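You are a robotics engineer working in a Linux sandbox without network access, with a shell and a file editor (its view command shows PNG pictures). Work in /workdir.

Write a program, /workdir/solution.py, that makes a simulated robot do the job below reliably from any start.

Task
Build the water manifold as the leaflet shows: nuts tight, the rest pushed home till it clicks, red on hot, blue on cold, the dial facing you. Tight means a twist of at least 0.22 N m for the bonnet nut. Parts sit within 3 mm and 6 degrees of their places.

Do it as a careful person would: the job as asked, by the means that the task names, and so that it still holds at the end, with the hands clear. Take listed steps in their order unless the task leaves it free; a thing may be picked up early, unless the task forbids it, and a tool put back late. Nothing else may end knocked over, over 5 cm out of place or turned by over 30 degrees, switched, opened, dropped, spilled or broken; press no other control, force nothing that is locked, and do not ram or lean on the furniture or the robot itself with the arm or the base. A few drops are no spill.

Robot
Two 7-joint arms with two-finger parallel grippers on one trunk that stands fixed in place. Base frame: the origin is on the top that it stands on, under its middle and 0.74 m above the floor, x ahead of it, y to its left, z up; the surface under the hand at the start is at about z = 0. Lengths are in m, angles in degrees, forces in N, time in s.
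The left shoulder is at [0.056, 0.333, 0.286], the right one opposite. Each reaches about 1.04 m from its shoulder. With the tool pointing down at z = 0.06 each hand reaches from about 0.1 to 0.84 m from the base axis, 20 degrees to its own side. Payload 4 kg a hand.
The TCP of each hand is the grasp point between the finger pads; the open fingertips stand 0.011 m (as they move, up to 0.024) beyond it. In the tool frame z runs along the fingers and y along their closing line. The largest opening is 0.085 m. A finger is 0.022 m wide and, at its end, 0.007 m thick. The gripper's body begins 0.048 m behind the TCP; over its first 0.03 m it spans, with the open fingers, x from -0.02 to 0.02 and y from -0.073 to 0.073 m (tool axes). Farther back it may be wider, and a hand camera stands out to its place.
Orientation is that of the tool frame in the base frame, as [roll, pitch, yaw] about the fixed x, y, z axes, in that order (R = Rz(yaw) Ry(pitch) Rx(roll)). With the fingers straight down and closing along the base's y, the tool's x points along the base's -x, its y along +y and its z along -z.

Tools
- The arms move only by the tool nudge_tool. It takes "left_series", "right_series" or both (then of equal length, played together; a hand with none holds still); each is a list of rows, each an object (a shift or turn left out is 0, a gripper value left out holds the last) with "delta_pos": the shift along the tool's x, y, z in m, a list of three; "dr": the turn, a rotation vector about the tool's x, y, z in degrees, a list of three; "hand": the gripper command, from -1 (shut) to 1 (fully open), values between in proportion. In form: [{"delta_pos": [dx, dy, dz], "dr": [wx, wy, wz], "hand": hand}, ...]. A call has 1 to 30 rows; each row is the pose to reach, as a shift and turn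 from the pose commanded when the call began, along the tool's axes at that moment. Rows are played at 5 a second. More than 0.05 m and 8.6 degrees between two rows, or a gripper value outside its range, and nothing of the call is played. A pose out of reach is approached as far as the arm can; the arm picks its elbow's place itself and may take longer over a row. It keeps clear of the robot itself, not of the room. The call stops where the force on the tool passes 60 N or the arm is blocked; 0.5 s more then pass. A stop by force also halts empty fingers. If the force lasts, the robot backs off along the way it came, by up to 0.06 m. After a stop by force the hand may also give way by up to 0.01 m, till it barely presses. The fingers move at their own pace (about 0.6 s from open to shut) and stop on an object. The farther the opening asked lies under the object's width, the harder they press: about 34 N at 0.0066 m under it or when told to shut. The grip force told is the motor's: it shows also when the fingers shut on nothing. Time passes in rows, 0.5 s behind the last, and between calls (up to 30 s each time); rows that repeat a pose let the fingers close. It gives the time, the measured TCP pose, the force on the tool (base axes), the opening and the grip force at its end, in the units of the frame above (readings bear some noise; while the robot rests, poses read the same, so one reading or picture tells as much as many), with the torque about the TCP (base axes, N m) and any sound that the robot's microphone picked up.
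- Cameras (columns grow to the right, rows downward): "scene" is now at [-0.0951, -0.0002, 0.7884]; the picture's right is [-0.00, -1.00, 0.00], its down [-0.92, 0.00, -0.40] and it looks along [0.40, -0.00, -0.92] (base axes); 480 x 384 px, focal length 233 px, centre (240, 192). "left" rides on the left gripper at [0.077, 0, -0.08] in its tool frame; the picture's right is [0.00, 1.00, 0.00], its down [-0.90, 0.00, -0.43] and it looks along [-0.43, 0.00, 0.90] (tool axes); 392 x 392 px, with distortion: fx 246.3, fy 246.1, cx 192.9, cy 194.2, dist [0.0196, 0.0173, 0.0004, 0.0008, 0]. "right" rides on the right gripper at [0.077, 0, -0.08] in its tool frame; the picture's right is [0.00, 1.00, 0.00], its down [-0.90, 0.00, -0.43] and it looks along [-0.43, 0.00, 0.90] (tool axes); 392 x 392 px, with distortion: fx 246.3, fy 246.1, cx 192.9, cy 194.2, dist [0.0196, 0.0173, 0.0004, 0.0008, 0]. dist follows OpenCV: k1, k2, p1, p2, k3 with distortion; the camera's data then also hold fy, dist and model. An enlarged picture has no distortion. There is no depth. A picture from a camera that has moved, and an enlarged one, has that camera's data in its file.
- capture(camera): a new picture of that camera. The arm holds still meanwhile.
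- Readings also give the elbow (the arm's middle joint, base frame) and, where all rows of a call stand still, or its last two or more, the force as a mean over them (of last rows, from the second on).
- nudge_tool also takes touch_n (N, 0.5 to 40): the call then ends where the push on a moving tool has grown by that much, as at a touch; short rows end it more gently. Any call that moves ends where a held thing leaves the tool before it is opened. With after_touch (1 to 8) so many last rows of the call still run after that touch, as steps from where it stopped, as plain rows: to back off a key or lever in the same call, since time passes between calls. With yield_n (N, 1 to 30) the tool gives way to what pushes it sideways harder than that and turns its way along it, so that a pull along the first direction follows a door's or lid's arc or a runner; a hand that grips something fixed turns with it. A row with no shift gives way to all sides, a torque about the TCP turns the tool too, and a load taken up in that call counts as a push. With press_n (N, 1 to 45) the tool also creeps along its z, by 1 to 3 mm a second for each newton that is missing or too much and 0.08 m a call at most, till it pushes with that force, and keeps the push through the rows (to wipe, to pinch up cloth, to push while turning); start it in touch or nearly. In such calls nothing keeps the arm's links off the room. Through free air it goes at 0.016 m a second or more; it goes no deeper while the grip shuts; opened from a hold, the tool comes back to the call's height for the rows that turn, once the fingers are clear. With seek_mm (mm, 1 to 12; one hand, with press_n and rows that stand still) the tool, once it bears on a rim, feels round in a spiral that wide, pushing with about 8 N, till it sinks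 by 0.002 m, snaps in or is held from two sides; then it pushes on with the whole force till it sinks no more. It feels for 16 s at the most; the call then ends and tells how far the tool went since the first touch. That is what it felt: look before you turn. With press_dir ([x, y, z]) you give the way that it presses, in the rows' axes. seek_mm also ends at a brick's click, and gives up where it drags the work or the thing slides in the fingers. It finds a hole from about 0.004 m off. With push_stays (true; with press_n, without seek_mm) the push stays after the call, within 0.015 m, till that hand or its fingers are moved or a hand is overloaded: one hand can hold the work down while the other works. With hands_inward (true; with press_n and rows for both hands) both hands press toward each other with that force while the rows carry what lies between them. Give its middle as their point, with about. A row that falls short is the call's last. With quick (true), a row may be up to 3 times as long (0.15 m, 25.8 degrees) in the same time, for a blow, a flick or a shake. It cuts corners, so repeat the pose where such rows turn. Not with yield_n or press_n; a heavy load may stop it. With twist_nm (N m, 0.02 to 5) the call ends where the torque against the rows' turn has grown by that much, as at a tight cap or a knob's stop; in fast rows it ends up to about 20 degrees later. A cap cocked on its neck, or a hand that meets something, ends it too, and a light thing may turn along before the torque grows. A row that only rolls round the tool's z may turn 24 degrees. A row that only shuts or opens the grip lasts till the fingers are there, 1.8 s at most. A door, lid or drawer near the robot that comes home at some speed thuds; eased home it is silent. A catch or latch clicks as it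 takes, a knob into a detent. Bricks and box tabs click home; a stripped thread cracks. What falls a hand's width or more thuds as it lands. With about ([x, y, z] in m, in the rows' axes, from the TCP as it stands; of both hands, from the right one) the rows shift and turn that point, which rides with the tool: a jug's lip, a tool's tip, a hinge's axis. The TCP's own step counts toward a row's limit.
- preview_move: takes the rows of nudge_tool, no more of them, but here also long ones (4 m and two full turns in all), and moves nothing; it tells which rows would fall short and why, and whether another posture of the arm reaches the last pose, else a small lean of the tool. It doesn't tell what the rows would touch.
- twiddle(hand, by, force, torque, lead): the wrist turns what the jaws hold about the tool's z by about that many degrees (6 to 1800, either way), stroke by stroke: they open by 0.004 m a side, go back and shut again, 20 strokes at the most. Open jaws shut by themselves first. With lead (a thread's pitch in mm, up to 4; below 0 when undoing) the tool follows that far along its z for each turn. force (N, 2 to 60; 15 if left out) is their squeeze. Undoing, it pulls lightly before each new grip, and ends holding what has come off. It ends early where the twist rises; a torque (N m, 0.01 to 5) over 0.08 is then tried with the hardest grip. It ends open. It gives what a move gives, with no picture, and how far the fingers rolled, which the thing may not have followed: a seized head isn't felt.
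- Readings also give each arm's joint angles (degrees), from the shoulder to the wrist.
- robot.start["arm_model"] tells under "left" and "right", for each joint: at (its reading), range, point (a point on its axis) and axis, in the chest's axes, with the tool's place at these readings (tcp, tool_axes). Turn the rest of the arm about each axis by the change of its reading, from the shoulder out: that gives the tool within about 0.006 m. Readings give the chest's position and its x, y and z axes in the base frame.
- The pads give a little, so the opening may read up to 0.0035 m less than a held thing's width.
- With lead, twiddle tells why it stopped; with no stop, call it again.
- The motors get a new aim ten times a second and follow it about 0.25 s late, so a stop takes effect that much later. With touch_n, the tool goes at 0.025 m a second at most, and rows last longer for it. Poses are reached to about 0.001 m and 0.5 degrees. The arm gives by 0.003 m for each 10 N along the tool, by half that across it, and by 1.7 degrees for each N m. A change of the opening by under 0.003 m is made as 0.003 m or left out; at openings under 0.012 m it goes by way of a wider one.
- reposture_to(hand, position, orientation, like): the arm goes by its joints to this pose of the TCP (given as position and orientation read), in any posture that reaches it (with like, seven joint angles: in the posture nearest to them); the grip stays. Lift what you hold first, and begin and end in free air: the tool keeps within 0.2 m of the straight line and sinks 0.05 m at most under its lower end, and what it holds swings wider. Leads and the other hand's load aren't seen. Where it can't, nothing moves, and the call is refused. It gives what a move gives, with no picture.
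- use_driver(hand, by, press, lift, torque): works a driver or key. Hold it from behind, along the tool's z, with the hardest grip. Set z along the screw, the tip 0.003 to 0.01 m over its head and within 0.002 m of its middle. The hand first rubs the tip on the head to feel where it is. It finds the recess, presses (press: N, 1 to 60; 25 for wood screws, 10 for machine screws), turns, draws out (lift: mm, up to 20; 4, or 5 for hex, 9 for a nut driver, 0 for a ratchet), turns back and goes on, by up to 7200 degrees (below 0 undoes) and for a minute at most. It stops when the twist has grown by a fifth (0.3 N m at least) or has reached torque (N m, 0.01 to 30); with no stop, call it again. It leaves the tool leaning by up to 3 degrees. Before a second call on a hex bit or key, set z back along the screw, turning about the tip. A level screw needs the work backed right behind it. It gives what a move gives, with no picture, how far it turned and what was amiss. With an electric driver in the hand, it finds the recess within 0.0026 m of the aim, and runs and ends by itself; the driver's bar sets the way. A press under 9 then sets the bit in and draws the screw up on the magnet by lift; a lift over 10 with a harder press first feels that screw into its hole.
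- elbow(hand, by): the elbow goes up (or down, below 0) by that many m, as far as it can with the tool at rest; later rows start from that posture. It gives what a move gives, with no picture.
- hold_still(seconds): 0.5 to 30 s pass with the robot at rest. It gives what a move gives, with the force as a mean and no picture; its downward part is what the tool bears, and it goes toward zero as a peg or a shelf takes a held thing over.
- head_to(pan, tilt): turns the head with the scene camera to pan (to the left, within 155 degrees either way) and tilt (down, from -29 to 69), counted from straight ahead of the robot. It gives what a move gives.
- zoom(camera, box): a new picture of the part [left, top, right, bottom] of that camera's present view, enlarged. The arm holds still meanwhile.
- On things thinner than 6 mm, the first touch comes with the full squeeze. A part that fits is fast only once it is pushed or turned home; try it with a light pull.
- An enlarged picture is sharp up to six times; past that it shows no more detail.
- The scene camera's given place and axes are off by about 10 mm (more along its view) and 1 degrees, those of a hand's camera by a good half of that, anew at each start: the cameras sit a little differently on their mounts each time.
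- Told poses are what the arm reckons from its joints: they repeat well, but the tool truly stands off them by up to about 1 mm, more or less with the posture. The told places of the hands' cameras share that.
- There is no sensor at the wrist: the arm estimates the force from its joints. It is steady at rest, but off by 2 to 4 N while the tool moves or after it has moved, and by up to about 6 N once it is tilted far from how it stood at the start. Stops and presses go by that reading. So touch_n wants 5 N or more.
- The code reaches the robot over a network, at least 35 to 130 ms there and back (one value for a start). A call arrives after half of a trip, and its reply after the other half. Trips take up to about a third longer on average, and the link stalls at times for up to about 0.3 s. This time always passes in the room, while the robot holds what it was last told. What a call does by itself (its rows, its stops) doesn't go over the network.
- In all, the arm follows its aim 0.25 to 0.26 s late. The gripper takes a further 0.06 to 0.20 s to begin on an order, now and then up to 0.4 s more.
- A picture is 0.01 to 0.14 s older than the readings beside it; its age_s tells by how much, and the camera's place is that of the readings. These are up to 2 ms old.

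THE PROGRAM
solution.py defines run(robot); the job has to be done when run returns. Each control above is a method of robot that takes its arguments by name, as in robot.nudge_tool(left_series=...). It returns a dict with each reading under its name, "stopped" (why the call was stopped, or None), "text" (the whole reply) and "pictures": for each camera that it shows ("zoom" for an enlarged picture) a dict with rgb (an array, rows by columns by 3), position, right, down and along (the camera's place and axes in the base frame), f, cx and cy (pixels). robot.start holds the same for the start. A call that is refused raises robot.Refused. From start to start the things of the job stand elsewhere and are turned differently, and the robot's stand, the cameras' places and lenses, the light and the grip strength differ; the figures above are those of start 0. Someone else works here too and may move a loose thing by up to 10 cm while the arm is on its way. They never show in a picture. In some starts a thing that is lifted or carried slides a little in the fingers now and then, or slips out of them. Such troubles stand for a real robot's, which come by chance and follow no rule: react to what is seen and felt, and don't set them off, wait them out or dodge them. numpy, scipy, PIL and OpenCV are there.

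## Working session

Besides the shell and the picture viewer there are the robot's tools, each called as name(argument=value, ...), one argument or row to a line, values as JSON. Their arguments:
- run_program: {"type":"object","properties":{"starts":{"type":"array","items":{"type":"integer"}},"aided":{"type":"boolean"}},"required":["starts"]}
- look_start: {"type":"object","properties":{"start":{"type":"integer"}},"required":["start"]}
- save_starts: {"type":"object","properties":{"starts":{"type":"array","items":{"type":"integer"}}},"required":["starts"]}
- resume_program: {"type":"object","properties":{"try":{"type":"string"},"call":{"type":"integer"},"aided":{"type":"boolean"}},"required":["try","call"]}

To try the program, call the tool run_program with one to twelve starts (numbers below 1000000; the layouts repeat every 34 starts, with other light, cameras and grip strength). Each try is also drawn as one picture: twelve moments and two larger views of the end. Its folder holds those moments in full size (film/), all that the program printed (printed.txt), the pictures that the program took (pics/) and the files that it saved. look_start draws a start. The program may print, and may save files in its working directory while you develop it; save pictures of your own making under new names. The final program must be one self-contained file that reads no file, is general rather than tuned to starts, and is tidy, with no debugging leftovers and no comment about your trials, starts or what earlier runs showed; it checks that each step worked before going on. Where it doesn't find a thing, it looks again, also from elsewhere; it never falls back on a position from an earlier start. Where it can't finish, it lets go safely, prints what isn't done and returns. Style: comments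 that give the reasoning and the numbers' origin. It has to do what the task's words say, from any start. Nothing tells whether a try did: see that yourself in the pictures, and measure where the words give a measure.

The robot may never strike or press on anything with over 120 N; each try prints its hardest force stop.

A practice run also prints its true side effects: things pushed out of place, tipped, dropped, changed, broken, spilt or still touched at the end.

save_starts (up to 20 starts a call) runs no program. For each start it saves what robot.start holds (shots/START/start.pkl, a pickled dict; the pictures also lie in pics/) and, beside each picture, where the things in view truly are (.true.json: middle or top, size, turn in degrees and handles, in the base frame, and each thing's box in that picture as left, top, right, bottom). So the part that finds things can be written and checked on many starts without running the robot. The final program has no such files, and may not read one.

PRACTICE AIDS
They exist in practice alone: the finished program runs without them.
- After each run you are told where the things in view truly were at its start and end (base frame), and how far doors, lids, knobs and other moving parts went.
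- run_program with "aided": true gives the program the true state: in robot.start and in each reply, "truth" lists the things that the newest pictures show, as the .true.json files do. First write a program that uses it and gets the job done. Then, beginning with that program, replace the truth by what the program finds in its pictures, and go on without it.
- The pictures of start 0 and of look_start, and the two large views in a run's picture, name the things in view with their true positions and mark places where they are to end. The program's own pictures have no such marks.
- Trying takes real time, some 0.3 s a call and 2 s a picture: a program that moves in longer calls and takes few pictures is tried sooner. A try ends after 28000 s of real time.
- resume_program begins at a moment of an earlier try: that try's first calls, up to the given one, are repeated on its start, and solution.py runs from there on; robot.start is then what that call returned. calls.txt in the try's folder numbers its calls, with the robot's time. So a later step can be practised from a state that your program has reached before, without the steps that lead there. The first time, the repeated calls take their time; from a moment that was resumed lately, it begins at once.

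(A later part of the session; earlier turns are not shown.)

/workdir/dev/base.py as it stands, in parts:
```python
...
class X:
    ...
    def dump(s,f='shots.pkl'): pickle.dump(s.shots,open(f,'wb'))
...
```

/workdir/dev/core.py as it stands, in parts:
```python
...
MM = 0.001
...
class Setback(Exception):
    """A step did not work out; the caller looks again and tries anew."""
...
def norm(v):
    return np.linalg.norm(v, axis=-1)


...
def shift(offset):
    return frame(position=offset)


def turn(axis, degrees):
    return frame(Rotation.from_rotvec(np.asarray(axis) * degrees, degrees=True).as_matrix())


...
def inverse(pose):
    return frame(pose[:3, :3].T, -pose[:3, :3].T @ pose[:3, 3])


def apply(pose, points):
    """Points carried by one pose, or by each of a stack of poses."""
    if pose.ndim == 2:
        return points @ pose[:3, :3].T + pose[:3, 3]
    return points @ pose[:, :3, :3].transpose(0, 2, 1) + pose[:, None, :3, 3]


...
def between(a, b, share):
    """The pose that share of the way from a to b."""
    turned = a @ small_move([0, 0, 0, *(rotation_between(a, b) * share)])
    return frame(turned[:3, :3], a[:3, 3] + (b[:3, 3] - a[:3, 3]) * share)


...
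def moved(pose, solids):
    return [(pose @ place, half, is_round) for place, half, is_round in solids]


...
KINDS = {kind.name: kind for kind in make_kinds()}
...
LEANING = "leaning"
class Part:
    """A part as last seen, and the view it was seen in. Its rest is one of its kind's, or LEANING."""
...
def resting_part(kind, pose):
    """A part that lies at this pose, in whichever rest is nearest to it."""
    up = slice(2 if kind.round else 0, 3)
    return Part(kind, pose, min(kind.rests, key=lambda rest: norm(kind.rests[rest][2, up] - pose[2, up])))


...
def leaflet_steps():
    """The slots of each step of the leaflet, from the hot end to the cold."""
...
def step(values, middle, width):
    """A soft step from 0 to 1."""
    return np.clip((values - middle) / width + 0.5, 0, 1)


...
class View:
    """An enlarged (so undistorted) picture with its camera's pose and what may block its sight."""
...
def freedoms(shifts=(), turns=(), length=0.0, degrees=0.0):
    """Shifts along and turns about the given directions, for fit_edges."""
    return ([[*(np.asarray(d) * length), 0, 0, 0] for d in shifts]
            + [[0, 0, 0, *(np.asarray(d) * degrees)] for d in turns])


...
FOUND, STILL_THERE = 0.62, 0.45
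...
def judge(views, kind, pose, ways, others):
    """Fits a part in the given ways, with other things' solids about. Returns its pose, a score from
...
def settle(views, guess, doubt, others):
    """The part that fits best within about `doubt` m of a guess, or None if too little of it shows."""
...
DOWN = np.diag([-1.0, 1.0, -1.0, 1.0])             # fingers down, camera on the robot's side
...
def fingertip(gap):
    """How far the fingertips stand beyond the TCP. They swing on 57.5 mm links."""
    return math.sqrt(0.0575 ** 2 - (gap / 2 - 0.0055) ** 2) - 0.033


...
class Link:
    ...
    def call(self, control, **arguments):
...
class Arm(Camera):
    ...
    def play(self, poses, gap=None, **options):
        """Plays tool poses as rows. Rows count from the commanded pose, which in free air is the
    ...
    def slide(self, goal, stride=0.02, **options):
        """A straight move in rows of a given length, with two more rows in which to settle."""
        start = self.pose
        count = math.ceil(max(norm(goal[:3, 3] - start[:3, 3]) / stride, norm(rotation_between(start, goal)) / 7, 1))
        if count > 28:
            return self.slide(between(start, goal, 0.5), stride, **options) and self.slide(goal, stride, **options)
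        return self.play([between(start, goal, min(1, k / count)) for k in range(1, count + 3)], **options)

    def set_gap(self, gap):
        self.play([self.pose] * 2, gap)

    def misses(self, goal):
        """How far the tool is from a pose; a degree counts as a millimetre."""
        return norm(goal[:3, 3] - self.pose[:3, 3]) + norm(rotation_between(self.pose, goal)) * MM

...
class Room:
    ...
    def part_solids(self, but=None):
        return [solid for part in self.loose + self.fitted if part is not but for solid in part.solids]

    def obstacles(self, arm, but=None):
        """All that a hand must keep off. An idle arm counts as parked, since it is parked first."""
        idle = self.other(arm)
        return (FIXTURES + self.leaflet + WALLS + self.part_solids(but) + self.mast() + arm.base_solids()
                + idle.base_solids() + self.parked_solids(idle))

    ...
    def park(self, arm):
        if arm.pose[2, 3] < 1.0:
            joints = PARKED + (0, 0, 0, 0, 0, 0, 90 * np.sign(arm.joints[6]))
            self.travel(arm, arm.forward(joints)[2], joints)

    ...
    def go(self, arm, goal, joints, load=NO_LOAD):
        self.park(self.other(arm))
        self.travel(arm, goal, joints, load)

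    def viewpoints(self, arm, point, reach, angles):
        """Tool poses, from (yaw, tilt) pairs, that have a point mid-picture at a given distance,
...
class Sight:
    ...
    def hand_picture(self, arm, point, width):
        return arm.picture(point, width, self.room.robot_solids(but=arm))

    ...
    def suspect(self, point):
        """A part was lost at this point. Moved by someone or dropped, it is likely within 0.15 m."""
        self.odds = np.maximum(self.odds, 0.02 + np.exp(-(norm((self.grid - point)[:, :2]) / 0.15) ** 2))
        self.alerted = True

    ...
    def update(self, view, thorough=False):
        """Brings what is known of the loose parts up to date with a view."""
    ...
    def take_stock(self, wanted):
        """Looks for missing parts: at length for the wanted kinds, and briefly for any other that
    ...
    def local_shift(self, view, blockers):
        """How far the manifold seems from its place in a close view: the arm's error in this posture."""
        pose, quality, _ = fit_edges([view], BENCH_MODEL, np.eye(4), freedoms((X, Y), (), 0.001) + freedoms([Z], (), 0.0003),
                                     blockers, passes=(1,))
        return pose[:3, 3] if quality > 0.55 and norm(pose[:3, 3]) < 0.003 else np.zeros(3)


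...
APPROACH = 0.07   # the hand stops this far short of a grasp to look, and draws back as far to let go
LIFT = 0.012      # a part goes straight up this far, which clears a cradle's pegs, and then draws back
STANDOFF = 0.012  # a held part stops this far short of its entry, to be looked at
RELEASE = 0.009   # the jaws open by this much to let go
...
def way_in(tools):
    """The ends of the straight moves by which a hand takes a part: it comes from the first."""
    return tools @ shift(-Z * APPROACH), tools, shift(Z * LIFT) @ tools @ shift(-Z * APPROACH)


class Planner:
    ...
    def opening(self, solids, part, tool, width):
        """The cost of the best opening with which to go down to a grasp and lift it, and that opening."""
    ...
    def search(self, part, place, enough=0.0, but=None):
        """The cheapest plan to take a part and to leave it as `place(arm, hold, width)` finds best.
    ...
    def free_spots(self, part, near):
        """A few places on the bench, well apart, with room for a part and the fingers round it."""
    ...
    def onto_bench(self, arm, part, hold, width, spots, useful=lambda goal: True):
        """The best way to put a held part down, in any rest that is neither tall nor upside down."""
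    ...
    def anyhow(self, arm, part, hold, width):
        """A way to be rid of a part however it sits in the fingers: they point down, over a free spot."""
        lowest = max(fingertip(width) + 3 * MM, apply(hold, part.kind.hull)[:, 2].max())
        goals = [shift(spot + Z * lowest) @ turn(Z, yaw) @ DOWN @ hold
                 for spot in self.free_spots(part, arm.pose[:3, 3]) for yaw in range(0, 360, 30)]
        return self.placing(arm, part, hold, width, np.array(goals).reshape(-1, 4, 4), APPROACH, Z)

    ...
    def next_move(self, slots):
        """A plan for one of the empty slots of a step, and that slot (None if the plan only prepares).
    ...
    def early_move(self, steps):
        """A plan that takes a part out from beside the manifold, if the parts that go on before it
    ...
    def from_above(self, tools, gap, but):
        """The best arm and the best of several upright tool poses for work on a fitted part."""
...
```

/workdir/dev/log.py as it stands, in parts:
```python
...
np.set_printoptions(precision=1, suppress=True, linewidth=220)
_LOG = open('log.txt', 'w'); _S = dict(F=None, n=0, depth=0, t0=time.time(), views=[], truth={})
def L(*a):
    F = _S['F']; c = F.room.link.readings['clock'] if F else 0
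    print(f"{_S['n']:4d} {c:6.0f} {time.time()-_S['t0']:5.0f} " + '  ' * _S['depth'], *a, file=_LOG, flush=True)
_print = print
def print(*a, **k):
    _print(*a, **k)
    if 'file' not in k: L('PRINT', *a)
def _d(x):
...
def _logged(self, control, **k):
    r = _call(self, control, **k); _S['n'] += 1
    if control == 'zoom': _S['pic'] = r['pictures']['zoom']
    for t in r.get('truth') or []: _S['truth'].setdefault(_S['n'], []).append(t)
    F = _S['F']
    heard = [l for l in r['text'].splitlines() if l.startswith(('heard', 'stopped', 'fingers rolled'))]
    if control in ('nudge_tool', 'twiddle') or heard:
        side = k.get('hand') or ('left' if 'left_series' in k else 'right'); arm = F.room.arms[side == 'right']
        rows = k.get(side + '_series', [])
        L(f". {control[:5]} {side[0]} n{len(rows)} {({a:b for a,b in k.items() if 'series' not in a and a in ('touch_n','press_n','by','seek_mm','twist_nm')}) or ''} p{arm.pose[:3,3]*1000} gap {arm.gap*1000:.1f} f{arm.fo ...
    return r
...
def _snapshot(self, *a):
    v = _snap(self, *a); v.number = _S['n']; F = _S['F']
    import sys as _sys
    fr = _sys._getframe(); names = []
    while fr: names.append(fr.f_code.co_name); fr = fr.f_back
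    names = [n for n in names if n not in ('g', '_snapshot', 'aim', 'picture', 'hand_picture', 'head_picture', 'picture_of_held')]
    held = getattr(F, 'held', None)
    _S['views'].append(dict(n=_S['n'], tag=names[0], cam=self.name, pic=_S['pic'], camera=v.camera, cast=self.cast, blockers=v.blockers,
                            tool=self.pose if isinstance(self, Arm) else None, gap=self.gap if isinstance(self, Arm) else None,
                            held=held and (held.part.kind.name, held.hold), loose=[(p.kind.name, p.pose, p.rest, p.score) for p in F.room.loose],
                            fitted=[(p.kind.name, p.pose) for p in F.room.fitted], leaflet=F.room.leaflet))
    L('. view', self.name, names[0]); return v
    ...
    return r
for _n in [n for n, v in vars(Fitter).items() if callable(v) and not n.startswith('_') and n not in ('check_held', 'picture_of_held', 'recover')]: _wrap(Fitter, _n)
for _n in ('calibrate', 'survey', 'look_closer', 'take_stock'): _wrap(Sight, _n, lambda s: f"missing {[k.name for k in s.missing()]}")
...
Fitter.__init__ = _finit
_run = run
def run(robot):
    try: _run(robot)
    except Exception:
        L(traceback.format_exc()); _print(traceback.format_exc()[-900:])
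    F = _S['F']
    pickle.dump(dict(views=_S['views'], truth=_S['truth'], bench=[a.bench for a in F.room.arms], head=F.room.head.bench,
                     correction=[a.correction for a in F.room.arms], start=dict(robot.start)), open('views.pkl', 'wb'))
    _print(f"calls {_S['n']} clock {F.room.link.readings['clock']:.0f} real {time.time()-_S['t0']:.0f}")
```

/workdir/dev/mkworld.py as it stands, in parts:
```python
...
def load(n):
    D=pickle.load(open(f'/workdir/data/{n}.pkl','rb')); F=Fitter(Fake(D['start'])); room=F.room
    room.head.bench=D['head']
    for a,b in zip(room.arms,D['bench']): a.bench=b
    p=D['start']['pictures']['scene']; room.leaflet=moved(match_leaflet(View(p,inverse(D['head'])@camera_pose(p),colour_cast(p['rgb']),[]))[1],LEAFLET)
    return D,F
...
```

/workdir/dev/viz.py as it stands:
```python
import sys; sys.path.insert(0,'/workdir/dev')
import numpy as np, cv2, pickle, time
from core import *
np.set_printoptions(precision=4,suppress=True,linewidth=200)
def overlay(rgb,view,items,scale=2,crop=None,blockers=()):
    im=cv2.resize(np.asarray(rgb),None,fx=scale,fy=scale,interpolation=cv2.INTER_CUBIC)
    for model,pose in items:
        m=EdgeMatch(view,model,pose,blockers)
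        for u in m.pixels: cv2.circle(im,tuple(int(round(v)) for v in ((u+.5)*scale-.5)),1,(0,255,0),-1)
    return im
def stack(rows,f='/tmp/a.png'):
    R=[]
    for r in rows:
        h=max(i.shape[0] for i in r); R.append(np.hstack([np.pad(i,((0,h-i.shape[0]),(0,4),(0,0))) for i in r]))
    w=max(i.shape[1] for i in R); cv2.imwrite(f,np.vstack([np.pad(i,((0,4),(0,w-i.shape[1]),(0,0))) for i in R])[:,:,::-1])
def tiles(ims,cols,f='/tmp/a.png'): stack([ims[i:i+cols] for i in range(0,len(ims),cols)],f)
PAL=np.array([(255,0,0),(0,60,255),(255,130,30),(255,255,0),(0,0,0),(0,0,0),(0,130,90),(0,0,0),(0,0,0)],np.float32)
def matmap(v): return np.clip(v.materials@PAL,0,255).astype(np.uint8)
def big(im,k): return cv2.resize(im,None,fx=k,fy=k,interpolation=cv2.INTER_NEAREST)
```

```bash
cd /workdir && cat > src/8_fitter.py <<'EOF'
# ------------------------------------------------------------------------------------------------
# The job.
# ------------------------------------------------------------------------------------------------

TOUCH = 8            # N; the force reading wanders by up to 4 N while the arm moves
NUT_TORQUE = 0.33    # N m: half as much again as is asked; the fingers slip only at about 0.5
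NUT_PITCH = 1.5      # mm
NUT_RUN = 1080       # degrees from where a nut first sits to where it is tight
# Where a part is offered to its seat, if it bears on the rim: the middle, then rings round it.
OFFSETS = [(0, 0)] + [(radius * math.cos(a), radius * math.sin(a))
                      for radius, first in ((2 * MM, 0), (3.5 * MM, 45)) for a in np.radians(np.add((0, 180, 90, 270), first))]


class Fitter:
    def __init__(self, robot):
        self.room, self.steps = Room(robot), leaflet_steps()
        self.sight, self.planner = Sight(self.room), Planner(self.room)
        self.held = None  # the plan under way, with the hold as last measured

    # -- Taking and carrying ---------------------------------------------------------------------

    def pick(self, plan):
        """Takes a part after a close look at it. Returns False if that look calls for a new plan."""
        room, arm, part = self.room, plan.arm, plan.part
        room.go(arm, part.pose @ inverse(plan.hold) @ shift(-Z * APPROACH), plan.joints)
        rest, centre = part.rest, part.centre
        self.sight.update(self.sight.hand_picture(arm, centre, 0.26))
        if part not in room.loose or part.rest != rest or norm(part.centre - centre) > 0.01:
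            return False
        above, tool, lifted = way_in(part.pose @ inverse(plan.hold))
        cost, gap = self.planner.opening(room.obstacles(arm, but=part), part, tool, plan.width)
        if np.isinf(cost):
            return False
        arm.slide(above, gap=gap)
        if arm.slide(tool, stride=0.005, touch_n=TOUCH) and arm.misses(tool) < 0.004:
            arm.set_gap(0)
        if abs(arm.gap - plan.width) > 3.5 * MM:  # the pads give by up to that much
            room.failures.append((arm, above))
            arm.set_gap(gap)
            arm.slide(above)
            self.sight.update(self.sight.hand_picture(arm, part.centre, 0.3))
            raise Setback(f"the fingers did not get hold of a {part.kind.name}")
        room.loose.remove(part)
        self.held = plan._replace(hold=self.hold_at_rest(plan))
        arm.play([shift(Z * LIFT) @ tool, *(between(shift(Z * LIFT) @ tool, lifted, share) for share in (0.2, 0.4, 0.7, 1, 1))])
        self.check_held()
        return True

    def picture_of_held(self, arm, kind, hold):
        return self.sight.hand_picture(arm, apply(arm.pose @ hold, kind.centre), 0.1 + 2 * kind.radius)

    def hold_at_rest(self, plan):
        """How a part sits in the fingers that have just closed. While it still rests on the bench
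        its height is known, which makes one picture enough."""
        arm, part = plan.arm, plan.part
        if part.rest == LEANING:
            return plan.hold
        fit = settle([self.picture_of_held(arm, part.kind, plan.hold)], part, 1.5 * MM, self.room.part_solids())
        return inverse(arm.pose) @ (fit if fit and fit.score > STILL_THERE else part).pose

    def check_held(self):
        arm, part = self.held.arm, self.held.part
        if arm.gap < self.held.width - 4 * MM and arm.gap < 0.7 * self.held.width:
            self.held = None
            self.sight.suspect(arm.pose[:3, 3])
            raise Setback(f"a {part.kind.name} slipped out of the fingers")

    def measure_hold(self):
        """Looks whether the part has slid in the fingers, as it can along and about the pads.
        Returns the view."""
        self.check_held()
        arm, kind, hold = self.held.arm, self.held.part.kind, self.held.hold
        view, pose = self.picture_of_held(arm, kind, hold), arm.pose @ hold
        x, y, z = arm.pose[:3, :3].T
        turns = [y] + [pose[:3, 0]] * (not kind.round)
        _, as_before, _ = judge([view], kind, pose, freedoms((x, y, z), (), 0.05 * MM), [])
        slid, score, _ = max((judge([view], kind, pose, freedoms((x, z), turns, doubt, doubt / MM * 2) + freedoms([y], (), 0.3 * MM), [])
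                              for doubt in (1.5 * MM, 5 * MM)), key=lambda fit: fit[1])
        # One picture tells depth to about a millimetre only, so the earlier measure has the say in doubt.
        if score > as_before + 0.08 and norm(apply(slid, kind.hull) - apply(pose, kind.hull)).max() > 1.2 * MM:
            self.held = self.held._replace(hold=inverse(arm.pose) @ slid)
        return view

    def carry(self, place, rise, out):
        """Brings the held part to `rise` m short of where `place(arm, part, hold, width)` puts it.
        Returns that pose of the part, and a view from there."""
        for _ in range(4):
            _, arm, part, hold, width, *_ = self.held
            placing = place(arm, part, hold, width)
            if not placing:
                raise Setback(f"the {part.kind.name} sits too badly in the fingers")
            self.room.go(arm, shift(out * rise) @ placing.goal @ inverse(hold), placing.joints, apply(hold, part.kind.hull))
            view = self.measure_hold()
            if norm(apply(self.held.hold, part.kind.hull) - apply(hold, part.kind.hull)).max() < 0.004:
                return placing.goal, view
            arm.slide(shift(out * 0.015) @ arm.pose)
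        raise Setback(f"the {part.kind.name} keeps sliding in the fingers")

    def let_go(self):
        arm, width = self.held.arm, self.held.width
        arm.set_gap(width + RELEASE)
        self.held = None
        arm.slide(arm.pose @ shift(-Z * APPROACH), stride=0.012)

    def put_down(self, place):
        """Sets the held part down on the bench, by touch."""
        arm, kind = self.held.arm, self.held.part.kind
        goal, _ = self.carry(place, APPROACH, Z)
        tool = goal @ inverse(self.held.hold)
        if arm.slide(shift(Z * 0.005) @ tool, stride=0.005, touch_n=TOUCH):
            arm.slide(shift(Z * -0.001) @ tool, stride=0.001, touch_n=TOUCH)
        self.check_held()
        self.let_go()
        self.room.loose.append(resting_part(kind, goal))
        self.sight.update(self.sight.hand_picture(arm, goal[:3, 3], 0.26))

    def empty_hand(self):
        """After a setback: whatever is still in the fingers goes back on the bench."""
        def place(arm, part, hold, width):
            spots = self.planner.free_spots(part, arm.pose[:3, 3])
            return self.planner.onto_bench(arm, part, hold, width, spots) or self.planner.anyhow(arm, part, hold, width)

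        if self.held:
            self.check_held()
            self.put_down(place)

    # -- Putting in and making fast --------------------------------------------------------------

    def offer(self, slot, offset):
        """Brings the held part to its slot and slides it in by touch. Returns whether it went in."""
        room, arm, kind = self.room, self.held.arm, slot.kind
        goal, view = self.carry(functools.partial(self.planner.into_slot, slot=slot), slot.entry + STANDOFF, slot.out)
        seeming = self.sight.local_shift(view, room.part_solids() + moved(arm.pose @ self.held.hold, kind.solids))
        home = shift(seeming + slot.pose[:3, :2] @ offset) @ goal @ inverse(self.held.hold)
        # The last rows are of 1.5 mm, since the arm stops a row late: that adds no more than 6 N.
        if arm.slide(shift(slot.out * (slot.entry + 3 * MM)) @ home, stride=0.004, touch_n=TOUCH):
            arm.slide(shift(slot.out * (slot.loose - 1.5 * MM)) @ home, stride=0.0015, touch_n=TOUCH + 2)
        if (arm.pose[:3, 3] - home[:3, 3]) @ slot.out < slot.loose + 3.5 * MM:
            self.check_held()
            return True
        arm.slide(shift(slot.out * (slot.entry + STANDOFF)) @ home, stride=0.005)
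        return False

    def push(self, arm, way, force):
        """Pushes on until the force has grown by so much. The arm gives 0.3 mm for each newton."""
        arm.slide(shift(way * (4 * MM + 0.45 * MM * force)) @ arm.pose, stride=0.001, touch_n=force)

    def put_in(self, slot):
        """Puts the held part into its slot, and looks that it has stayed there."""
        room, arm, family = self.room, self.held.arm, slot.kind.family
        clicks = room.link.clicks
        if not any(self.offer(slot, offset) for offset in OFFSETS):
            raise Setback(f"{slot} did not find its seat")
        if family not in ("cartridge", "nut") and room.link.clicks == clicks:
            self.push(arm, -slot.out, 20)  # the pads hold about 25 N
        self.let_go()
        slot.part = Part(slot.kind, slot.pose)
        room.fitted.append(slot.part)
        if room.link.clicks == clicks:
            self.confirm(arm, slot)
        slot.done = family == "cartridge" or room.link.clicks > clicks  # a cartridge just drops in

    def seen_in(self, arm, slot):
        """The pose of the part in a slot as a hand camera sees it, or None if it doesn't."""
        view = self.sight.hand_picture(arm, slot.part.centre, 0.2)
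        ways = (freedoms([slot.out], (), 2.5 * MM) + freedoms(slot.pose[:3, :2].T, (), 0.4 * MM)
                + freedoms((), [Z] * (not slot.kind.round), 0, 8))
        pose, score, share_seen = judge([view], slot.kind, shift(slot.out * slot.loose) @ slot.pose, ways,
                                        self.room.part_solids(but=slot.part))
        return pose if score > 0.55 and share_seen > 0.3 else None

    def confirm(self, arm, slot):
        """Looks at the part in a slot, if need be from other sides. One that isn't there is lost."""
        for yaw in (None, 0, 60, -60):
            if yaw is not None:
                angles = itertools.product(range(yaw - 20, yaw + 21, 20), (-15, 0))
                tools, joints, cost = self.room.viewpoints(arm, slot.part.centre, 0.24, angles)
                if np.isinf(cost.min()):
                    continue
                self.room.go(arm, tools[cost.argmin()], joints[cost.argmin()])
            if (pose := self.seen_in(arm, slot)) is not None:
                return pose
        self.room.fitted.remove(slot.part)
        self.sight.suspect(slot.part.centre)
        slot.part = None
        raise Setback(f"{slot} has not stayed in its seat")

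    def go_above(self, tools, gap, part):
        arm, tool, joints = self.planner.from_above(tools, gap, part)
        self.room.go(arm, shift(Z * APPROACH) @ tool, joints)
        arm.set_gap(gap)
        return arm, tool

    def press_home(self, slot):
        """Presses on a part's outer end with the shut fingers, harder and harder until it clicks."""
        link, end = self.room.link, apply(slot.pose, Z * (slot.kind.hull[:, 2].max() + slot.loose + 6 * MM))
        if slot.out[2] > 0.5:  # with the fingertips
            tools = [shift(end + Z * fingertip(0)) @ turn(Z, yaw) @ DOWN for yaw in range(0, 360, 15)]
        else:  # with the fingers' sides
            tools = [shift(end + slot.out * 0.011 + Z * (fingertip(0) - 0.01)) @ turn(Z, yaw) @ DOWN for yaw in (0, 180)]
        arm, tool = self.go_above(np.array(tools), 0, slot.part)
        clicks = link.clicks
        arm.slide(tool, stride=0.005, touch_n=TOUCH)
        arm.slide(shift(-slot.out * 0.012) @ tool, stride=0.001, touch_n=TOUCH)
        for force in (34, 40):  # such parts take 6 to 30 N
            if link.clicks == clicks:
                self.push(arm, -slot.out, force)
        arm.slide(tool)
        arm.slide(shift(Z * APPROACH) @ tool)
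        if link.clicks == clicks:
            self.confirm(arm, slot)
            raise Setback(f"{slot} did not click")

    def tighten(self, slot):
        """Screws a nut down until the wrist feels the torque."""
        grip = slot.pose[:3, 3] + Z * (slot.loose + 3 * MM + fingertip(0.037))
        arm, tool = self.go_above(np.array([shift(grip) @ turn(Z, yaw) @ DOWN for yaw in range(0, 360, 15)]), 0.052, slot.part)
        turned, tight = 0, False
        if arm.slide(tool, stride=0.005, touch_n=TOUCH):
            while not tight and turned < 2 * NUT_RUN:
                text = self.room.link.call("twiddle", hand=arm.name, by=720, lead=NUT_PITCH, torque=NUT_TORQUE, force=20)["text"]
                rolled = abs(float(re.search(r"fingers rolled: *(-?[\d.]+)", text)[1]))
                tight, turned = "rose to the torque" in text, turned + max(rolled, 200)
        arm.slide(shift(Z * APPROACH) @ arm.pose, stride=0.012)
        if not tight:
            raise Setback(f"{slot} did not come tight")

    # -- The order of work -----------------------------------------------------------------------

    def carry_out(self, plan, slot):
        """Takes a part to its slot, or without one to the place on the bench that was planned."""
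        if not self.pick(plan):
            return
        if slot:
            self.put_in(slot)
        else:
            goals = plan.placing.goal[None]
            self.put_down(lambda *how: self.planner.placing(*how, goals, APPROACH, Z))

    def advance(self, slots):
        """Does the next thing for a step. Returns False once there is nothing left to do."""
        self.empty_hand()
        for slot in slots:
            if slot.part and not slot.done and slot.tries < 3:
                slot.tries += 1
                self.tighten(slot) if slot.kind.family == "nut" else self.press_home(slot)
                slot.done = True
                return True
        empty = [slot for slot in slots if not slot.part]
        if empty:
            self.sight.take_stock([slot.kind for slot in empty])
            self.carry_out(*self.planner.next_move(empty))
        return bool(empty)

    def make_room(self):
        self.empty_hand()
        self.sight.take_stock([])
        plan = self.planner.early_move(self.steps)
        if plan:
            self.carry_out(plan, None)
        return bool(plan)

    def build(self):
        if not persist(self.sight.calibrate, 2):
            return
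        persist(self.make_room, 4)
        self.assemble()

    def assemble(self):
        for slots in self.steps:
            if not persist(lambda: self.advance(slots), 6 * len(slots) + 8):
                break  # the leaflet's order is binding

    def withdraw(self):
        persist(self.empty_hand, 3)
        for arm in self.room.arms:
            persist(lambda: self.room.park(arm), 2)


def persist(action, times):
    """Repeats an action until it has nothing left to do. Returns whether it got that far."""
    for _ in range(times):
        try:
            if not action():
                return True
        except Setback as setback:
            print(f"Setback: {setback}.")
    return False


def run(robot):
    fitter = Fitter(robot)
    fitter.build()
    fitter.withdraw()
    undone = [str(slot) for slots in fitter.steps for slot in slots if not slot.done]
    print(f"Not done: {', '.join(undone)}." if undone else "The manifold is built.")
EOF
python - <<'EOF'
s=open('/workdir/dev/log.py').read()
s=s.replace("not in ('check_held', 'picture_of_held', 'recover')","not in ('check_held', 'picture_of_held', 'empty_hand', 'advance', 'carry_out', 'assemble', 'build')")
s=s.replace("_run = run\n","""import copyreg, io, os, zlib
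class _P(pickle.Pickler):
    def persistent_id(self, o):
        if isinstance(o, Kind): return ('kind', o.name)
        if o is _S['F'].room.link.robot: return ('robot',)
        if isinstance(o, type) and o.__name__ in ('Fitter','Room','Link','Camera','Arm','Sight','Planner','Part','Slot','Plan','Placing','View'): return ('class', o.__name__)
        if isinstance(o, View): return ('view', o.pic, o.camera, o.cast, o.blockers)
class _U(pickle.Unpickler):
    def persistent_load(self, p):
        if p[0] == 'kind': return KINDS[p[1]]
        if p[0] == 'robot': return self.robot
        if p[0] == 'class': return globals()[p[1]]
        v = View(*p[1:]); v.pic, v.cast = p[1], p[3]; return v
def _dump(tag):
    with open(f"state_{_S['n']:04d}_{tag}.pk", 'wb') as f: _P(f).dump(_S['F'])
def _undump(path, robot):
    u = _U(open(path, 'rb')); u.robot = robot; return u.load()
_adv = Fitter.advance
def _advance(self, slots):
    _dump('adv')
    try: return _adv(self, slots)
    except Setback:
        _dump('fail'); raise
Fitter.advance = _advance
_run = run
RESUME = None
def _resume(robot):
    import glob
    F = _S['F'] = _undump(glob.glob(f'/workdir/runs/{RESUME[0]}/state_{RESUME[1]:04d}_*.pk')[0], robot); _S['n'] = RESUME[1]
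    F.room.link.readings.update(robot.start)
    if 'EXPERIMENT' in globals(): return EXPERIMENT(F)
    F.assemble(); F.withdraw(); _print([str(s) for ss in F.steps for s in ss if not s.done])
""")
s=s.replace("    try: _run(robot)","    try: (_resume if RESUME else _run)(robot)")
s=s.replace("v.number = _S['n'];","v.pic, v.cast = _S['pic'], self.cast;")
s=s.replace("l.startswith(('heard', 'stopped', 'fingers rolled'))]","l.startswith(('heard', 'stopped', 'fingers rolled'))]\n    heard = [l.split(': the force on the tool changed')[0] for l in heard]")
s=s.replace("""    _print(*a, **k)
    if 'file' not in k: L('PRINT', *a)""","""    if 'file' in k: return _print(*a, **k)
    L('PRINT', *a); _S['p'] = _S.get('p', 0) + 1
    if _S['p'] < 7 or a[0].startswith(('Not', 'The')): _print(*a)""")
s=s.replace("_LOG = open('log.txt', 'w')","_LOG = open('log.txt' if __name__ != 'devcore' else '/dev/stdout', 'w')")
open('/workdir/dev/log.py','w').write(s)
EOF
cat > dev/build.sh <<'EOF'
#!/bin/bash
# build.sh [dev tail files...]
cd /workdir; cat src/*.py "$@" > solution.py; cat src/*.py > dev/core.py; cat src/*.py dev/log.py > dev/devcore.py
python -c "import ast;ast.parse(open('solution.py').read())"
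EOF
dev/build.sh dev/log.py
```

```text
(no output)
```

run_program(
  starts=[0,1,2],
  aided=true,
)

```text
start 0: the program ran to its end; ended at 1532 s after 494 calls; force stops 0; side effects: none; picture: runs/020_start0/film.png
truly, at the start (base frame, m): valve cartridge middle [0.256, 0.127, 0.026], turned -137.0 degrees; valve cartridge middle [0.224, 0.18, 0.026], turned -85.0 degrees; valve cartridge middle [0.221, -0.384, 0.026], turned -142.0 degrees; valve cartridge middle [0.443, 0.058, 0.026], turned -55.0 degrees; bonnet nut middle [0.141, 0.294, 0.008], turned 175.0 degrees; red pipe stub middle [0.238, -0.157, 0.016], turned -90.0 degrees; bonnet nut middle [0.316, 0.431, 0.008], turned -137.0 degrees; red valve wheel middle [0.488, -0.412, 0.01], turned 21.0 degrees; red pipe stub middle [0.238, 0.249, 0.016], turned -90.0 degrees; bonnet nut middle [0.297, -0.294, 0.008], turned 116.0 degrees; blue valve wheel middle [0.476, 0.497, 0.01], turned -123.0 degrees; blue pipe stub middle [0.238, -0.201, 0.016], turned -90.0 degrees; bonnet nut middle [0.072, -0.241, 0.008], turned -100.0 degrees; blue valve wheel middle [0.284, -0.447, 0.01], turned -48.0 degrees; blue pipe stub middle [0.238, 0.293, 0.016], turned -90.0 degrees; hammer arrester middle [0.233, 0.429, 0.013], turned -47.0 degrees
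truly, at the end (base frame, m): valve cartridge middle [0.375, 0.113, 0.088], turned 71.0 degrees; valve cartridge middle [0.375, -0.024, 0.088], turned 169.0 degrees; bonnet nut middle [0.375, 0.113, 0.082], turned 3.0 degrees; red valve wheel middle [0.375, 0.181, 0.112], turned 130.0 degrees; red pipe stub middle [0.299, 0.113, 0.046], turned -90.0 degrees; bonnet nut middle [0.375, 0.18, 0.082], turned 132.0 degrees; red valve wheel middle [0.375, 0.113, 0.112], turned -133.0 degrees; red pipe stub middle [0.299, 0.18, 0.046], turned 90.0 degrees; bonnet nut middle [0.375, -0.09, 0.082], turned -55.0 degrees; blue valve wheel middle [0.375, -0.024, 0.112], turned 76.0 degrees; blue pipe stub middle [0.299, -0.09, 0.046], turned -90.0 degrees; bonnet nut middle [0.375, -0.023, 0.082], turned 92.0 degrees; blue valve wheel middle [0.375, -0.09, 0.112], turned -122.0 degrees; blue pipe stub middle [0.299, -0.023, 0.046], turned 90.0 degrees; hammer arrester middle [0.375, 0.245, 0.111], turned 98.0 degrees; hammer arrester middle [0.375, -0.155, 0.111], turned -64.0 degrees
Setback: there is no free route for the left arm.
The manifold is built.
calls 494 clock 1532 real 826

start 1: the program ran to its end; ended at 1442 s after 459 calls; force stops 0; side effects: none; picture: runs/020_start1/film.png
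truly, at the start (base frame, m): valve cartridge middle [0.231, -0.072, 0.026], turned 88.0 degrees; valve cartridge middle [0.461, 0.175, 0.026], turned -40.0 degrees; valve cartridge middle [0.386, -0.292, 0.026], turned 140.0 degrees; bonnet nut middle [0.327, 0.165, 0.008], turned 168.0 degrees; red valve wheel middle [0.178, -0.028, 0.01], turned -81.0 degrees; red pipe stub middle [0.188, -0.307, 0.016], turned -90.0 degrees; bonnet nut middle [0.396, 0.087, 0.008], turned -135.0 degrees; red valve wheel middle [0.035, -0.171, 0.01], turned -3.0 degrees; red pipe stub middle [0.188, 0.099, 0.016], turned -90.0 degrees; blue valve wheel middle [0.252, 0.252, 0.01], turned -180.0 degrees; blue pipe stub middle [0.188, -0.351, 0.016], turned -90.0 degrees; bonnet nut middle [0.209, -0.22, 0.008], turned -75.0 degrees; blue pipe stub middle [0.188, 0.143, 0.016], turned -90.0 degrees; hammer arrester middle [0.354, 0.362, 0.013], turned 64.0 degrees; hammer arrester middle [0.047, -0.471, 0.013], turned 127.0 degrees; pressure gauge middle [0.278, -0.572, 0.011], turned -134.0 degrees
truly, at the end (base frame, m): valve cartridge middle [0.325, -0.038, 0.088], turned -59.0 degrees; valve cartridge middle [0.325, 0.03, 0.088], turned 170.0 degrees; valve cartridge middle [0.325, -0.173, 0.088], turned -162.0 degrees; valve cartridge middle [0.325, -0.24, 0.088], turned 155.0 degrees; bonnet nut middle [0.325, 0.03, 0.082], turned -1.0 degrees; red valve wheel middle [0.325, 0.03, 0.112], turned 137.0 degrees; red pipe stub middle [0.249, -0.037, 0.046], turned -90.0 degrees; bonnet nut middle [0.325, -0.037, 0.082], turned 56.0 degrees; red valve wheel middle [0.325, -0.038, 0.112], turned -157.0 degrees; red pipe stub middle [0.249, 0.03, 0.046], turned -90.0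 degrees; bonnet nut middle [0.325, -0.24, 0.082], turned -84.0 degrees; blue valve wheel middle [0.325, -0.173, 0.112], turned -96.0 degrees; blue pipe stub middle [0.249, -0.24, 0.046], turned 90.0 degrees; bonnet nut middle [0.325, -0.173, 0.082], turned 116.0 degrees; blue valve wheel middle [0.325, -0.24, 0.112], turned -72.0 degrees; blue pipe stub middle [0.249, -0.173, 0.046], turned -90.0 degrees
Setback: the fingers did not get hold of a red valve wheel.
The manifold is built.
calls 459 clock 1442 real 801

start 2: the program ran to its end; ended at 12195 s after 4397 calls; force stops 0; side effects: wm wheel cold a on the floor; picture: runs/020_start2/film.png
truly, at the start (base frame, m): valve cartridge middle [0.33, 0.283, 0.026], turned -175.0 degrees; valve cartridge middle [0.097, 0.219, 0.026], turned 66.0 degrees; valve cartridge middle [0.255, -0.307, 0.026], turned -150.0 degrees; bonnet nut middle [0.235, 0.282, 0.008], turned 177.0 degrees; red valve wheel middle [0.16, -0.05, 0.01], turned 115.0 degrees; red pipe stub middle [0.238, -0.357, 0.016], turned -90.0 degrees; bonnet nut middle [0.423, 0.345, 0.008], turned -40.0 degrees; red valve wheel middle [0.16, -0.203, 0.01], turned 98.0 degrees; red pipe stub middle [0.238, 0.049, 0.016], turned -90.0 degrees; blue valve wheel middle [0.174, 0.237, 0.01], turned -111.0 degrees; blue pipe stub middle [0.238, -0.401, 0.016], turned -90.0 degrees; bonnet nut middle [0.49, -0.395, 0.008], turned 173.0 degrees; blue valve wheel middle [0.38, -0.601, 0.01], turned -77.0 degrees; blue pipe stub middle [0.238, 0.093, 0.016], turned -90.0 degrees; hammer arrester middle [0.245, 0.149, 0.013], turned -90.0 degrees; hammer arrester middle [0.027, -0.43, 0.013], turned -107.0 degrees
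truly, at the end (base frame, m): valve cartridge middle [0.375, -0.02, 0.088], turned 30.0 degrees; bonnet nut middle [0.375, -0.087, 0.082], turned 10.0 degrees; red valve wheel middle [0.375, -0.02, 0.112], turned -32.0 degrees; red pipe stub middle [0.238, -0.357, 0.016], turned -90.0 degrees; bonnet nut middle [0.375, -0.02, 0.082], turned 151.0 degrees; red valve wheel middle [0.375, -0.087, 0.112], turned 21.0 degrees; red pipe stub middle [0.238, 0.049, 0.016], turned -90.0 degrees; bonnet nut middle [0.375, -0.29, 0.082], turned -126.0 degrees; blue pipe stub middle [0.238, -0.401, 0.016], turned -90.0 degrees; bonnet nut middle [0.375, -0.223, 0.082], turned 3.0 degrees; blue valve wheel middle [0.375, -0.29, 0.112], turned -63.0 degrees; blue pipe stub middle [0.238, 0.093, 0.016], turned -90.0 degrees; hammer arrester middle [0.245, 0.149, 0.013], turned -90.0 degrees; hammer arrester middle [0.027, -0.43, 0.013], turned -107.0 degrees; pressure gauge middle [0.613, -0.495, 0.011], turned -20.0 degrees
A view of the manifold is left out: reposture_to was refused: it found no way there; nothing moved.
A view of the bench is left out: reposture_to was refused: it found no way there; nothing moved.
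A view of the bench is left out: reposture_to was refused: it found no way there; nothing moved.
A view of the bench is left out: reposture_to was refused: it found no way there; nothing moved.
A view of the bench is left out: reposture_to was refused: it found no way there; nothing moved.
A view of the bench is left out: there is no free route for the left arm.
Not done: the blue valve wheel at y = -68 mm, the red pipe stub at y = 135 mm, the red pipe stub at y = 68 mm, the blue pipe stub at y = -68 mm, the blue pipe stub at y = -135 mm, the hammer arrester at y = 200 mm, the hammer arrester at y = -200 mm, the pressure gauge at y = -3 mm.
calls 4295 clock 12195 real 6133
```

```bash
cd /workdir; ls runs/020_start0/film | tail -4; f=runs/020_start2/log.txt; n=$(grep -n "slipped\|not stayed\|too badly" $f | head -1 | cut -d: -f1); grep -n "PRINT" $f | head -12 | cut -c1-150; sed -n "$((n-24)),$((n+2))p" $f | cut -c1-190; python -c "
import cv2,glob
im=cv2.imread('runs/020_start0/film.png'); print(im.shape); h=im.shape[0]; cv2.imwrite('/tmp/a.png',im[int(h*0.56):])"
```

```text
08_881s.png
09_1204s.png
10_1341s.png
11_1532s.png
10:   6     12    10    PRINT A view of the manifold is left out: reposture_to was refused: it found no way there; nothing moved.
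81:  71    190   125    PRINT A view of the bench is left out: reposture_to was refused: it found no way there; nothing moved.
158: 157    460   247    PRINT A view of the bench is left out: reposture_to was refused: it found no way there; nothing moved.
163: 159    465   249    PRINT A view of the bench is left out: reposture_to was refused: it found no way there; nothing moved.
168: 162    486   256    PRINT A view of the bench is left out: reposture_to was refused: it found no way there; nothing moved.
282: 268    787   398    PRINT A view of the bench is left out: there is no free route for the left arm.
812: 519   1716   882  PRINT Setback: there is no free route for the right arm.
819: 519   1716   883  PRINT Setback: there is no free route for the right arm.
862: 543   1774   913  PRINT Setback: the left arm was stopped: stopped (left hand): the held thing left the tool; the commanded pose is now the measu
863: 543   1774   913  PRINT Setback: a blue valve wheel slipped out of the fingers.
893: 564   1829   953    PRINT A view of the bench is left out: there is no free route for the right arm.
908: 574   1856   967    PRINT A view of the bench is left out: there is no free route for the right arm.
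 529   1744   900  =next_move (Plan(2.4 left <blue valve wheel lying [-120.   502.9   19.5] s0.75> w40 tilt 45/45), <wheel@-68>) 
 529   1744   900  pick Plan(2.4 left <blue valve wheel lying [-120.   502.9   19.5] s0.75> w40 tilt 45/45)
 529   1744   900    travel right [[ -16.  -175.6 1150.7] z[0.85, -0.0, 0.53]] arr(7,)
 532   1754   903    travel left [[-120.   556.    79.1] z[-0.0, -0.71, -0.71]] arr(7,) arr(0, 3)
 536   1762   907    . view left pick
 537   1764   907    . nudge l n3  p[-120.1  556.    79.7] gap 56.2 f[0.6 1.3 1.8]
 538   1768   909    . nudge l n17 {'touch_n': 8} p[-120.6  506.8   29.1] gap 56.2 f[2.1 2.2 1.6]
 539   1769   909    . nudge l n2  p[-120.1  506.8   28.9] gap 38.9 f[1.5 1.3 1.3]
 539   1769   909    hold_at_rest Plan(2.4 left <blue valve wheel lying [-120.   502.9   19.5] s0.75> w40 tilt 45/45)
 540   1769   910      . view left hold_at_rest
 540   1769   910      judge settle blue valve wheel moved [ 0.4 -0.5  0. ] turned [-0.1 -0.3  0. ] score 0.55 seen 0.99
 540   1769   910    =hold_at_rest [[-3.3  0.3 16.4] z[0.71, 0.01, -0.71]] 
 541   1771   911    . nudge l n6  p[-120.1  555.5   91.7] gap 38.9 f[0.2 0.3 0.5]
 541   1771   911  =pick True 
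 541   1771   911  put_in <wheel@-68>
 541   1771   911    offer <wheel@-68> (0, 0)
 541   1771   911      carry fn 0.024 [   0.    0. 1000.]
 541   1771   911        travel left [[  4.3 -59.6 139.9] z[-0.3, -0.64, -0.71]] arr(7,) arr(89, 3)
 543   1774   913          . repos l n0  p[-58.6 538.  140.7] gap 0.0 f[-0.5  1.8  1.5] stopped (left hand): the held thing left the tool; the commanded pose is now the measured one
 543   1774   913        !travel: the left arm was stopped: stopped (left hand): the held thing left the tool; the commanded pose is now the measured one
 543   1774   913      !carry: the left arm was stopped: stopped (left hand): the held thing left the tool; the commanded pose is now the measured one
 543   1774   913    !offer: the left arm was stopped: stopped (left hand): the held thing left the tool; the commanded pose is now the measured one
 543   1774   913  !put_in: the left arm was stopped: stopped (left hand): the held thing left the tool; the commanded pose is now the measured one
 543   1774   913  PRINT Setback: the left arm was stopped: stopped (left hand): the held thing left the tool; the commanded pose is now the measured one.
 543   1774   913  PRINT Setback: a blue valve wheel slipped out of the fingers.
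 543   1774   913  take_stock (<<run_path>.Kind object at 0x7f042cd33ce0>)
 543   1774   913    survey
(1000, 1280, 3)
```

View /tmp/a.png

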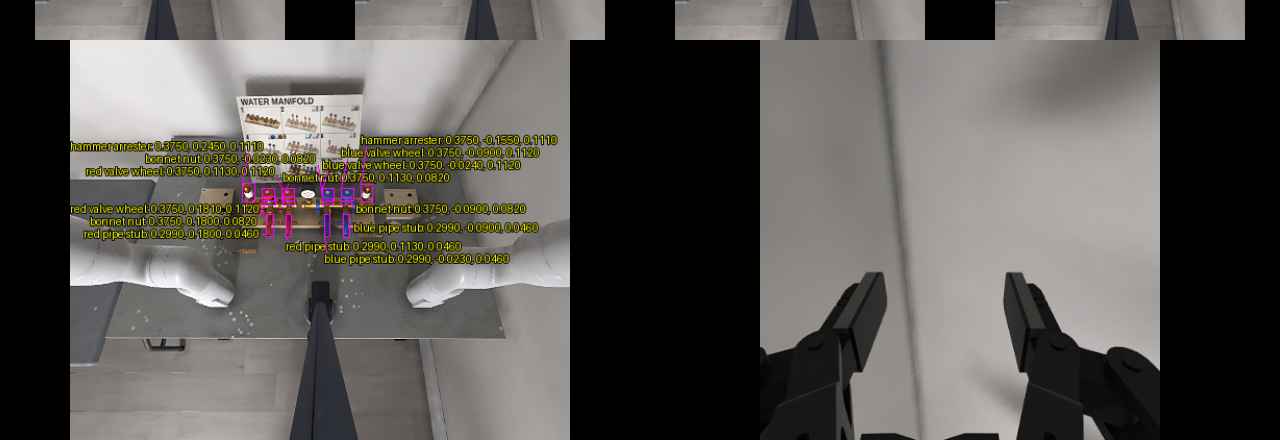

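```bash
cd /workdir && f=runs/020_start2/log.txt; sed -n '800,838p' $f | cut -c1-170; grep -n "=take_stock" $f | head -3 | cut -c1-150; python - <<'EOF'
import sys; sys.path.insert(0,'dev')
from viz import *
D=pickle.load(open('runs/020_start2/views.pkl','rb')); B=inverse(D['bench'][0]); last={}
for n,ts in sorted(D['truth'].items()):
    if n>600: break
    for t in ts:
        if t['name']=='blue valve wheel':
            k=tuple(np.round(apply(B,np.array(t['centre']))*1000/5)*5)
            if k not in last: last[k]=1; print(n,k and np.array(k),t['size'])
V=[v for v in D['views'] if 515<v['n']<545 and v['cam']!='scene']; print([(v['n'],v['tag']) for v in V])
tiles([cv2.resize(v['pic']['rgb'],(300,300)) for v in V][:8],4)
EOF
```

```text
 517   1714   878    hold_at_rest Plan(2.7 right <blue valve wheel inverted [-199.2  388.9    9.5] s0.70> w40 tilt 30/60)
 518   1714   878      . view right hold_at_rest
 518   1714   878      judge settle blue valve wheel moved [ 1.1 -2.6  0. ] turned [0. 0. 0.] score 0.45 seen 0.88
 518   1714   878    =hold_at_rest [[-1.5  0.3 10.6] z[0.5, -0.0, 0.87]] 
 519   1716   879    . nudge r n6  p[-178.7  351.9  100.4] gap 38.5 f[ 2.  -1.9 -0.7]
 519   1716   879  =pick True 
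 519   1716   879  put_down fn
 519   1716   879    carry fn 0.07 [   0.    0. 1000.]
 519   1716   879      travel right [[-275.3  269.2   96.2] z[0.75, -0.44, -0.5]] arr(7,) arr(89, 3)
 519   1716   882      !travel: there is no free route for the right arm
 519   1716   882    !carry: there is no free route for the right arm
 519   1716   882  !put_down: there is no free route for the right arm
 519   1716   882  PRINT Setback: there is no free route for the right arm.
 519   1716   882  put_down fn
 519   1716   882    carry fn 0.07 [   0.    0. 1000.]
 519   1716   882      travel right [[-277.9  340.4   96.2] z[0.87, -0.0, -0.5]] arr(7,) arr(89, 3)
 519   1716   883      !travel: there is no free route for the right arm
 519   1716   883    !carry: there is no free route for the right arm
 519   1716   883  !put_down: there is no free route for the right arm
 519   1716   883  PRINT Setback: there is no free route for the right arm.
 519   1716   883  put_down fn
 519   1716   883    carry fn 0.07 [   0.    0. 1000.]
 519   1716   883      travel right [[-120.4  482.1   96.2] z[0.0, 0.87, -0.5]] arr(7,) arr(89, 3)
 523   1734   893      measure_hold
 524   1734   894        . view right measure_hold
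 524   1734   894        judge measure_hold blue valve wheel moved [-0.  0.  0.] turned [0. 0. 0.] score 0.54 seen 0.94
 524   1734   894        judge <genexpr> blue valve wheel moved [-0.3  0.9 -0.4] turned [ 1.7 -0.8  0. ] score 0.68 seen 1.00
 524   1734   894        judge <genexpr> blue valve wheel moved [-0.3  1.1 -1. ] turned [ 1.8 -0.9  0. ] score 0.68 seen 1.00
 524   1734   894      =measure_hold view 
 524   1734   894    =carry ([[-120.   490.5   19.6] z[0.0, 1.0, 0.0]], view) 
 525   1738   896    . nudge r n15 {'touch_n': 8} p[-119.6  480.3   31.5] gap 38.5 f[ 2.3 -2.2 -0.1]
 526   1740   897    . nudge r n8 {'touch_n': 8} p[-120.5  481.2   28.6] gap 38.5 f[ 3.1 -4.3  4.6]
 526   1740   897    let_go
 527   1742   898      . nudge r n2  p[-120.5  481.1   28.5] gap 48.2 f[ 3.2 -2.9  0.5]
 528   1744   899      . nudge r n8  p[-121.1  419.4   58.8] gap 48.2 f[ 3.  -1.9  1.9]
 529   1744   899    . view right put_down
 529   1744   899  take_stock (<<run_path>.Kind object at 0x7f042cd33ce0>)
 529   1744   899  =take_stock  missing []
 529   1744   899  next_move (<wheel@-68>)
74:  70    182   119    =take_stock  missing ['valve cartridge']
215: 235    710   349  =take_stock  missing ['valve cartridge']
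300: 283    842   420  =take_stock  missing []
1 [-200.  390.   10.] [0.039, 0.039, 0.019]
1 [   5. -445.   10.] [0.039, 0.039, 0.019]
495 [   5. -445.   90.] [0.039, 0.039, 0.019]
496 [   5. -445.  150.] [0.039, 0.039, 0.019]
497 [   0. -135.  150.] [0.039, 0.039, 0.019]
498 [   0. -135.  135.] [0.039, 0.039, 0.019]
500 [   0. -135.  125.] [0.039, 0.039, 0.019]
501 [   0. -135.  115.] [0.039, 0.039, 0.019]
510 [   0. -135.  110.] [0.039, 0.039, 0.019]
519 [-185.  360.   85.] [0.039, 0.039, 0.019]
520 [-180.  360.  110.] [0.039, 0.039, 0.019]
521 [-210.  435.  105.] [0.039, 0.039, 0.019]
522 [-120.  500.  115.] [0.039, 0.039, 0.019]
523 [-120.  500.   85.] [0.039, 0.039, 0.019]
525 [-120.  500.   20.] [0.039, 0.039, 0.019]
541 [-120.  550.   85.] [0.039, 0.039, 0.019]
542 [-120.  550.  145.] [0.039, 0.039, 0.019]
543 [  20.  645. -145.] [0.039, 0.039, 0.019]
544 [ -80.  685. -730.] [0.039, 0.039, 0.019]
[(518, 'hold_at_rest'), (524, 'measure_hold'), (529, 'put_down'), (536, 'pick'), (540, 'hold_at_rest')]
```

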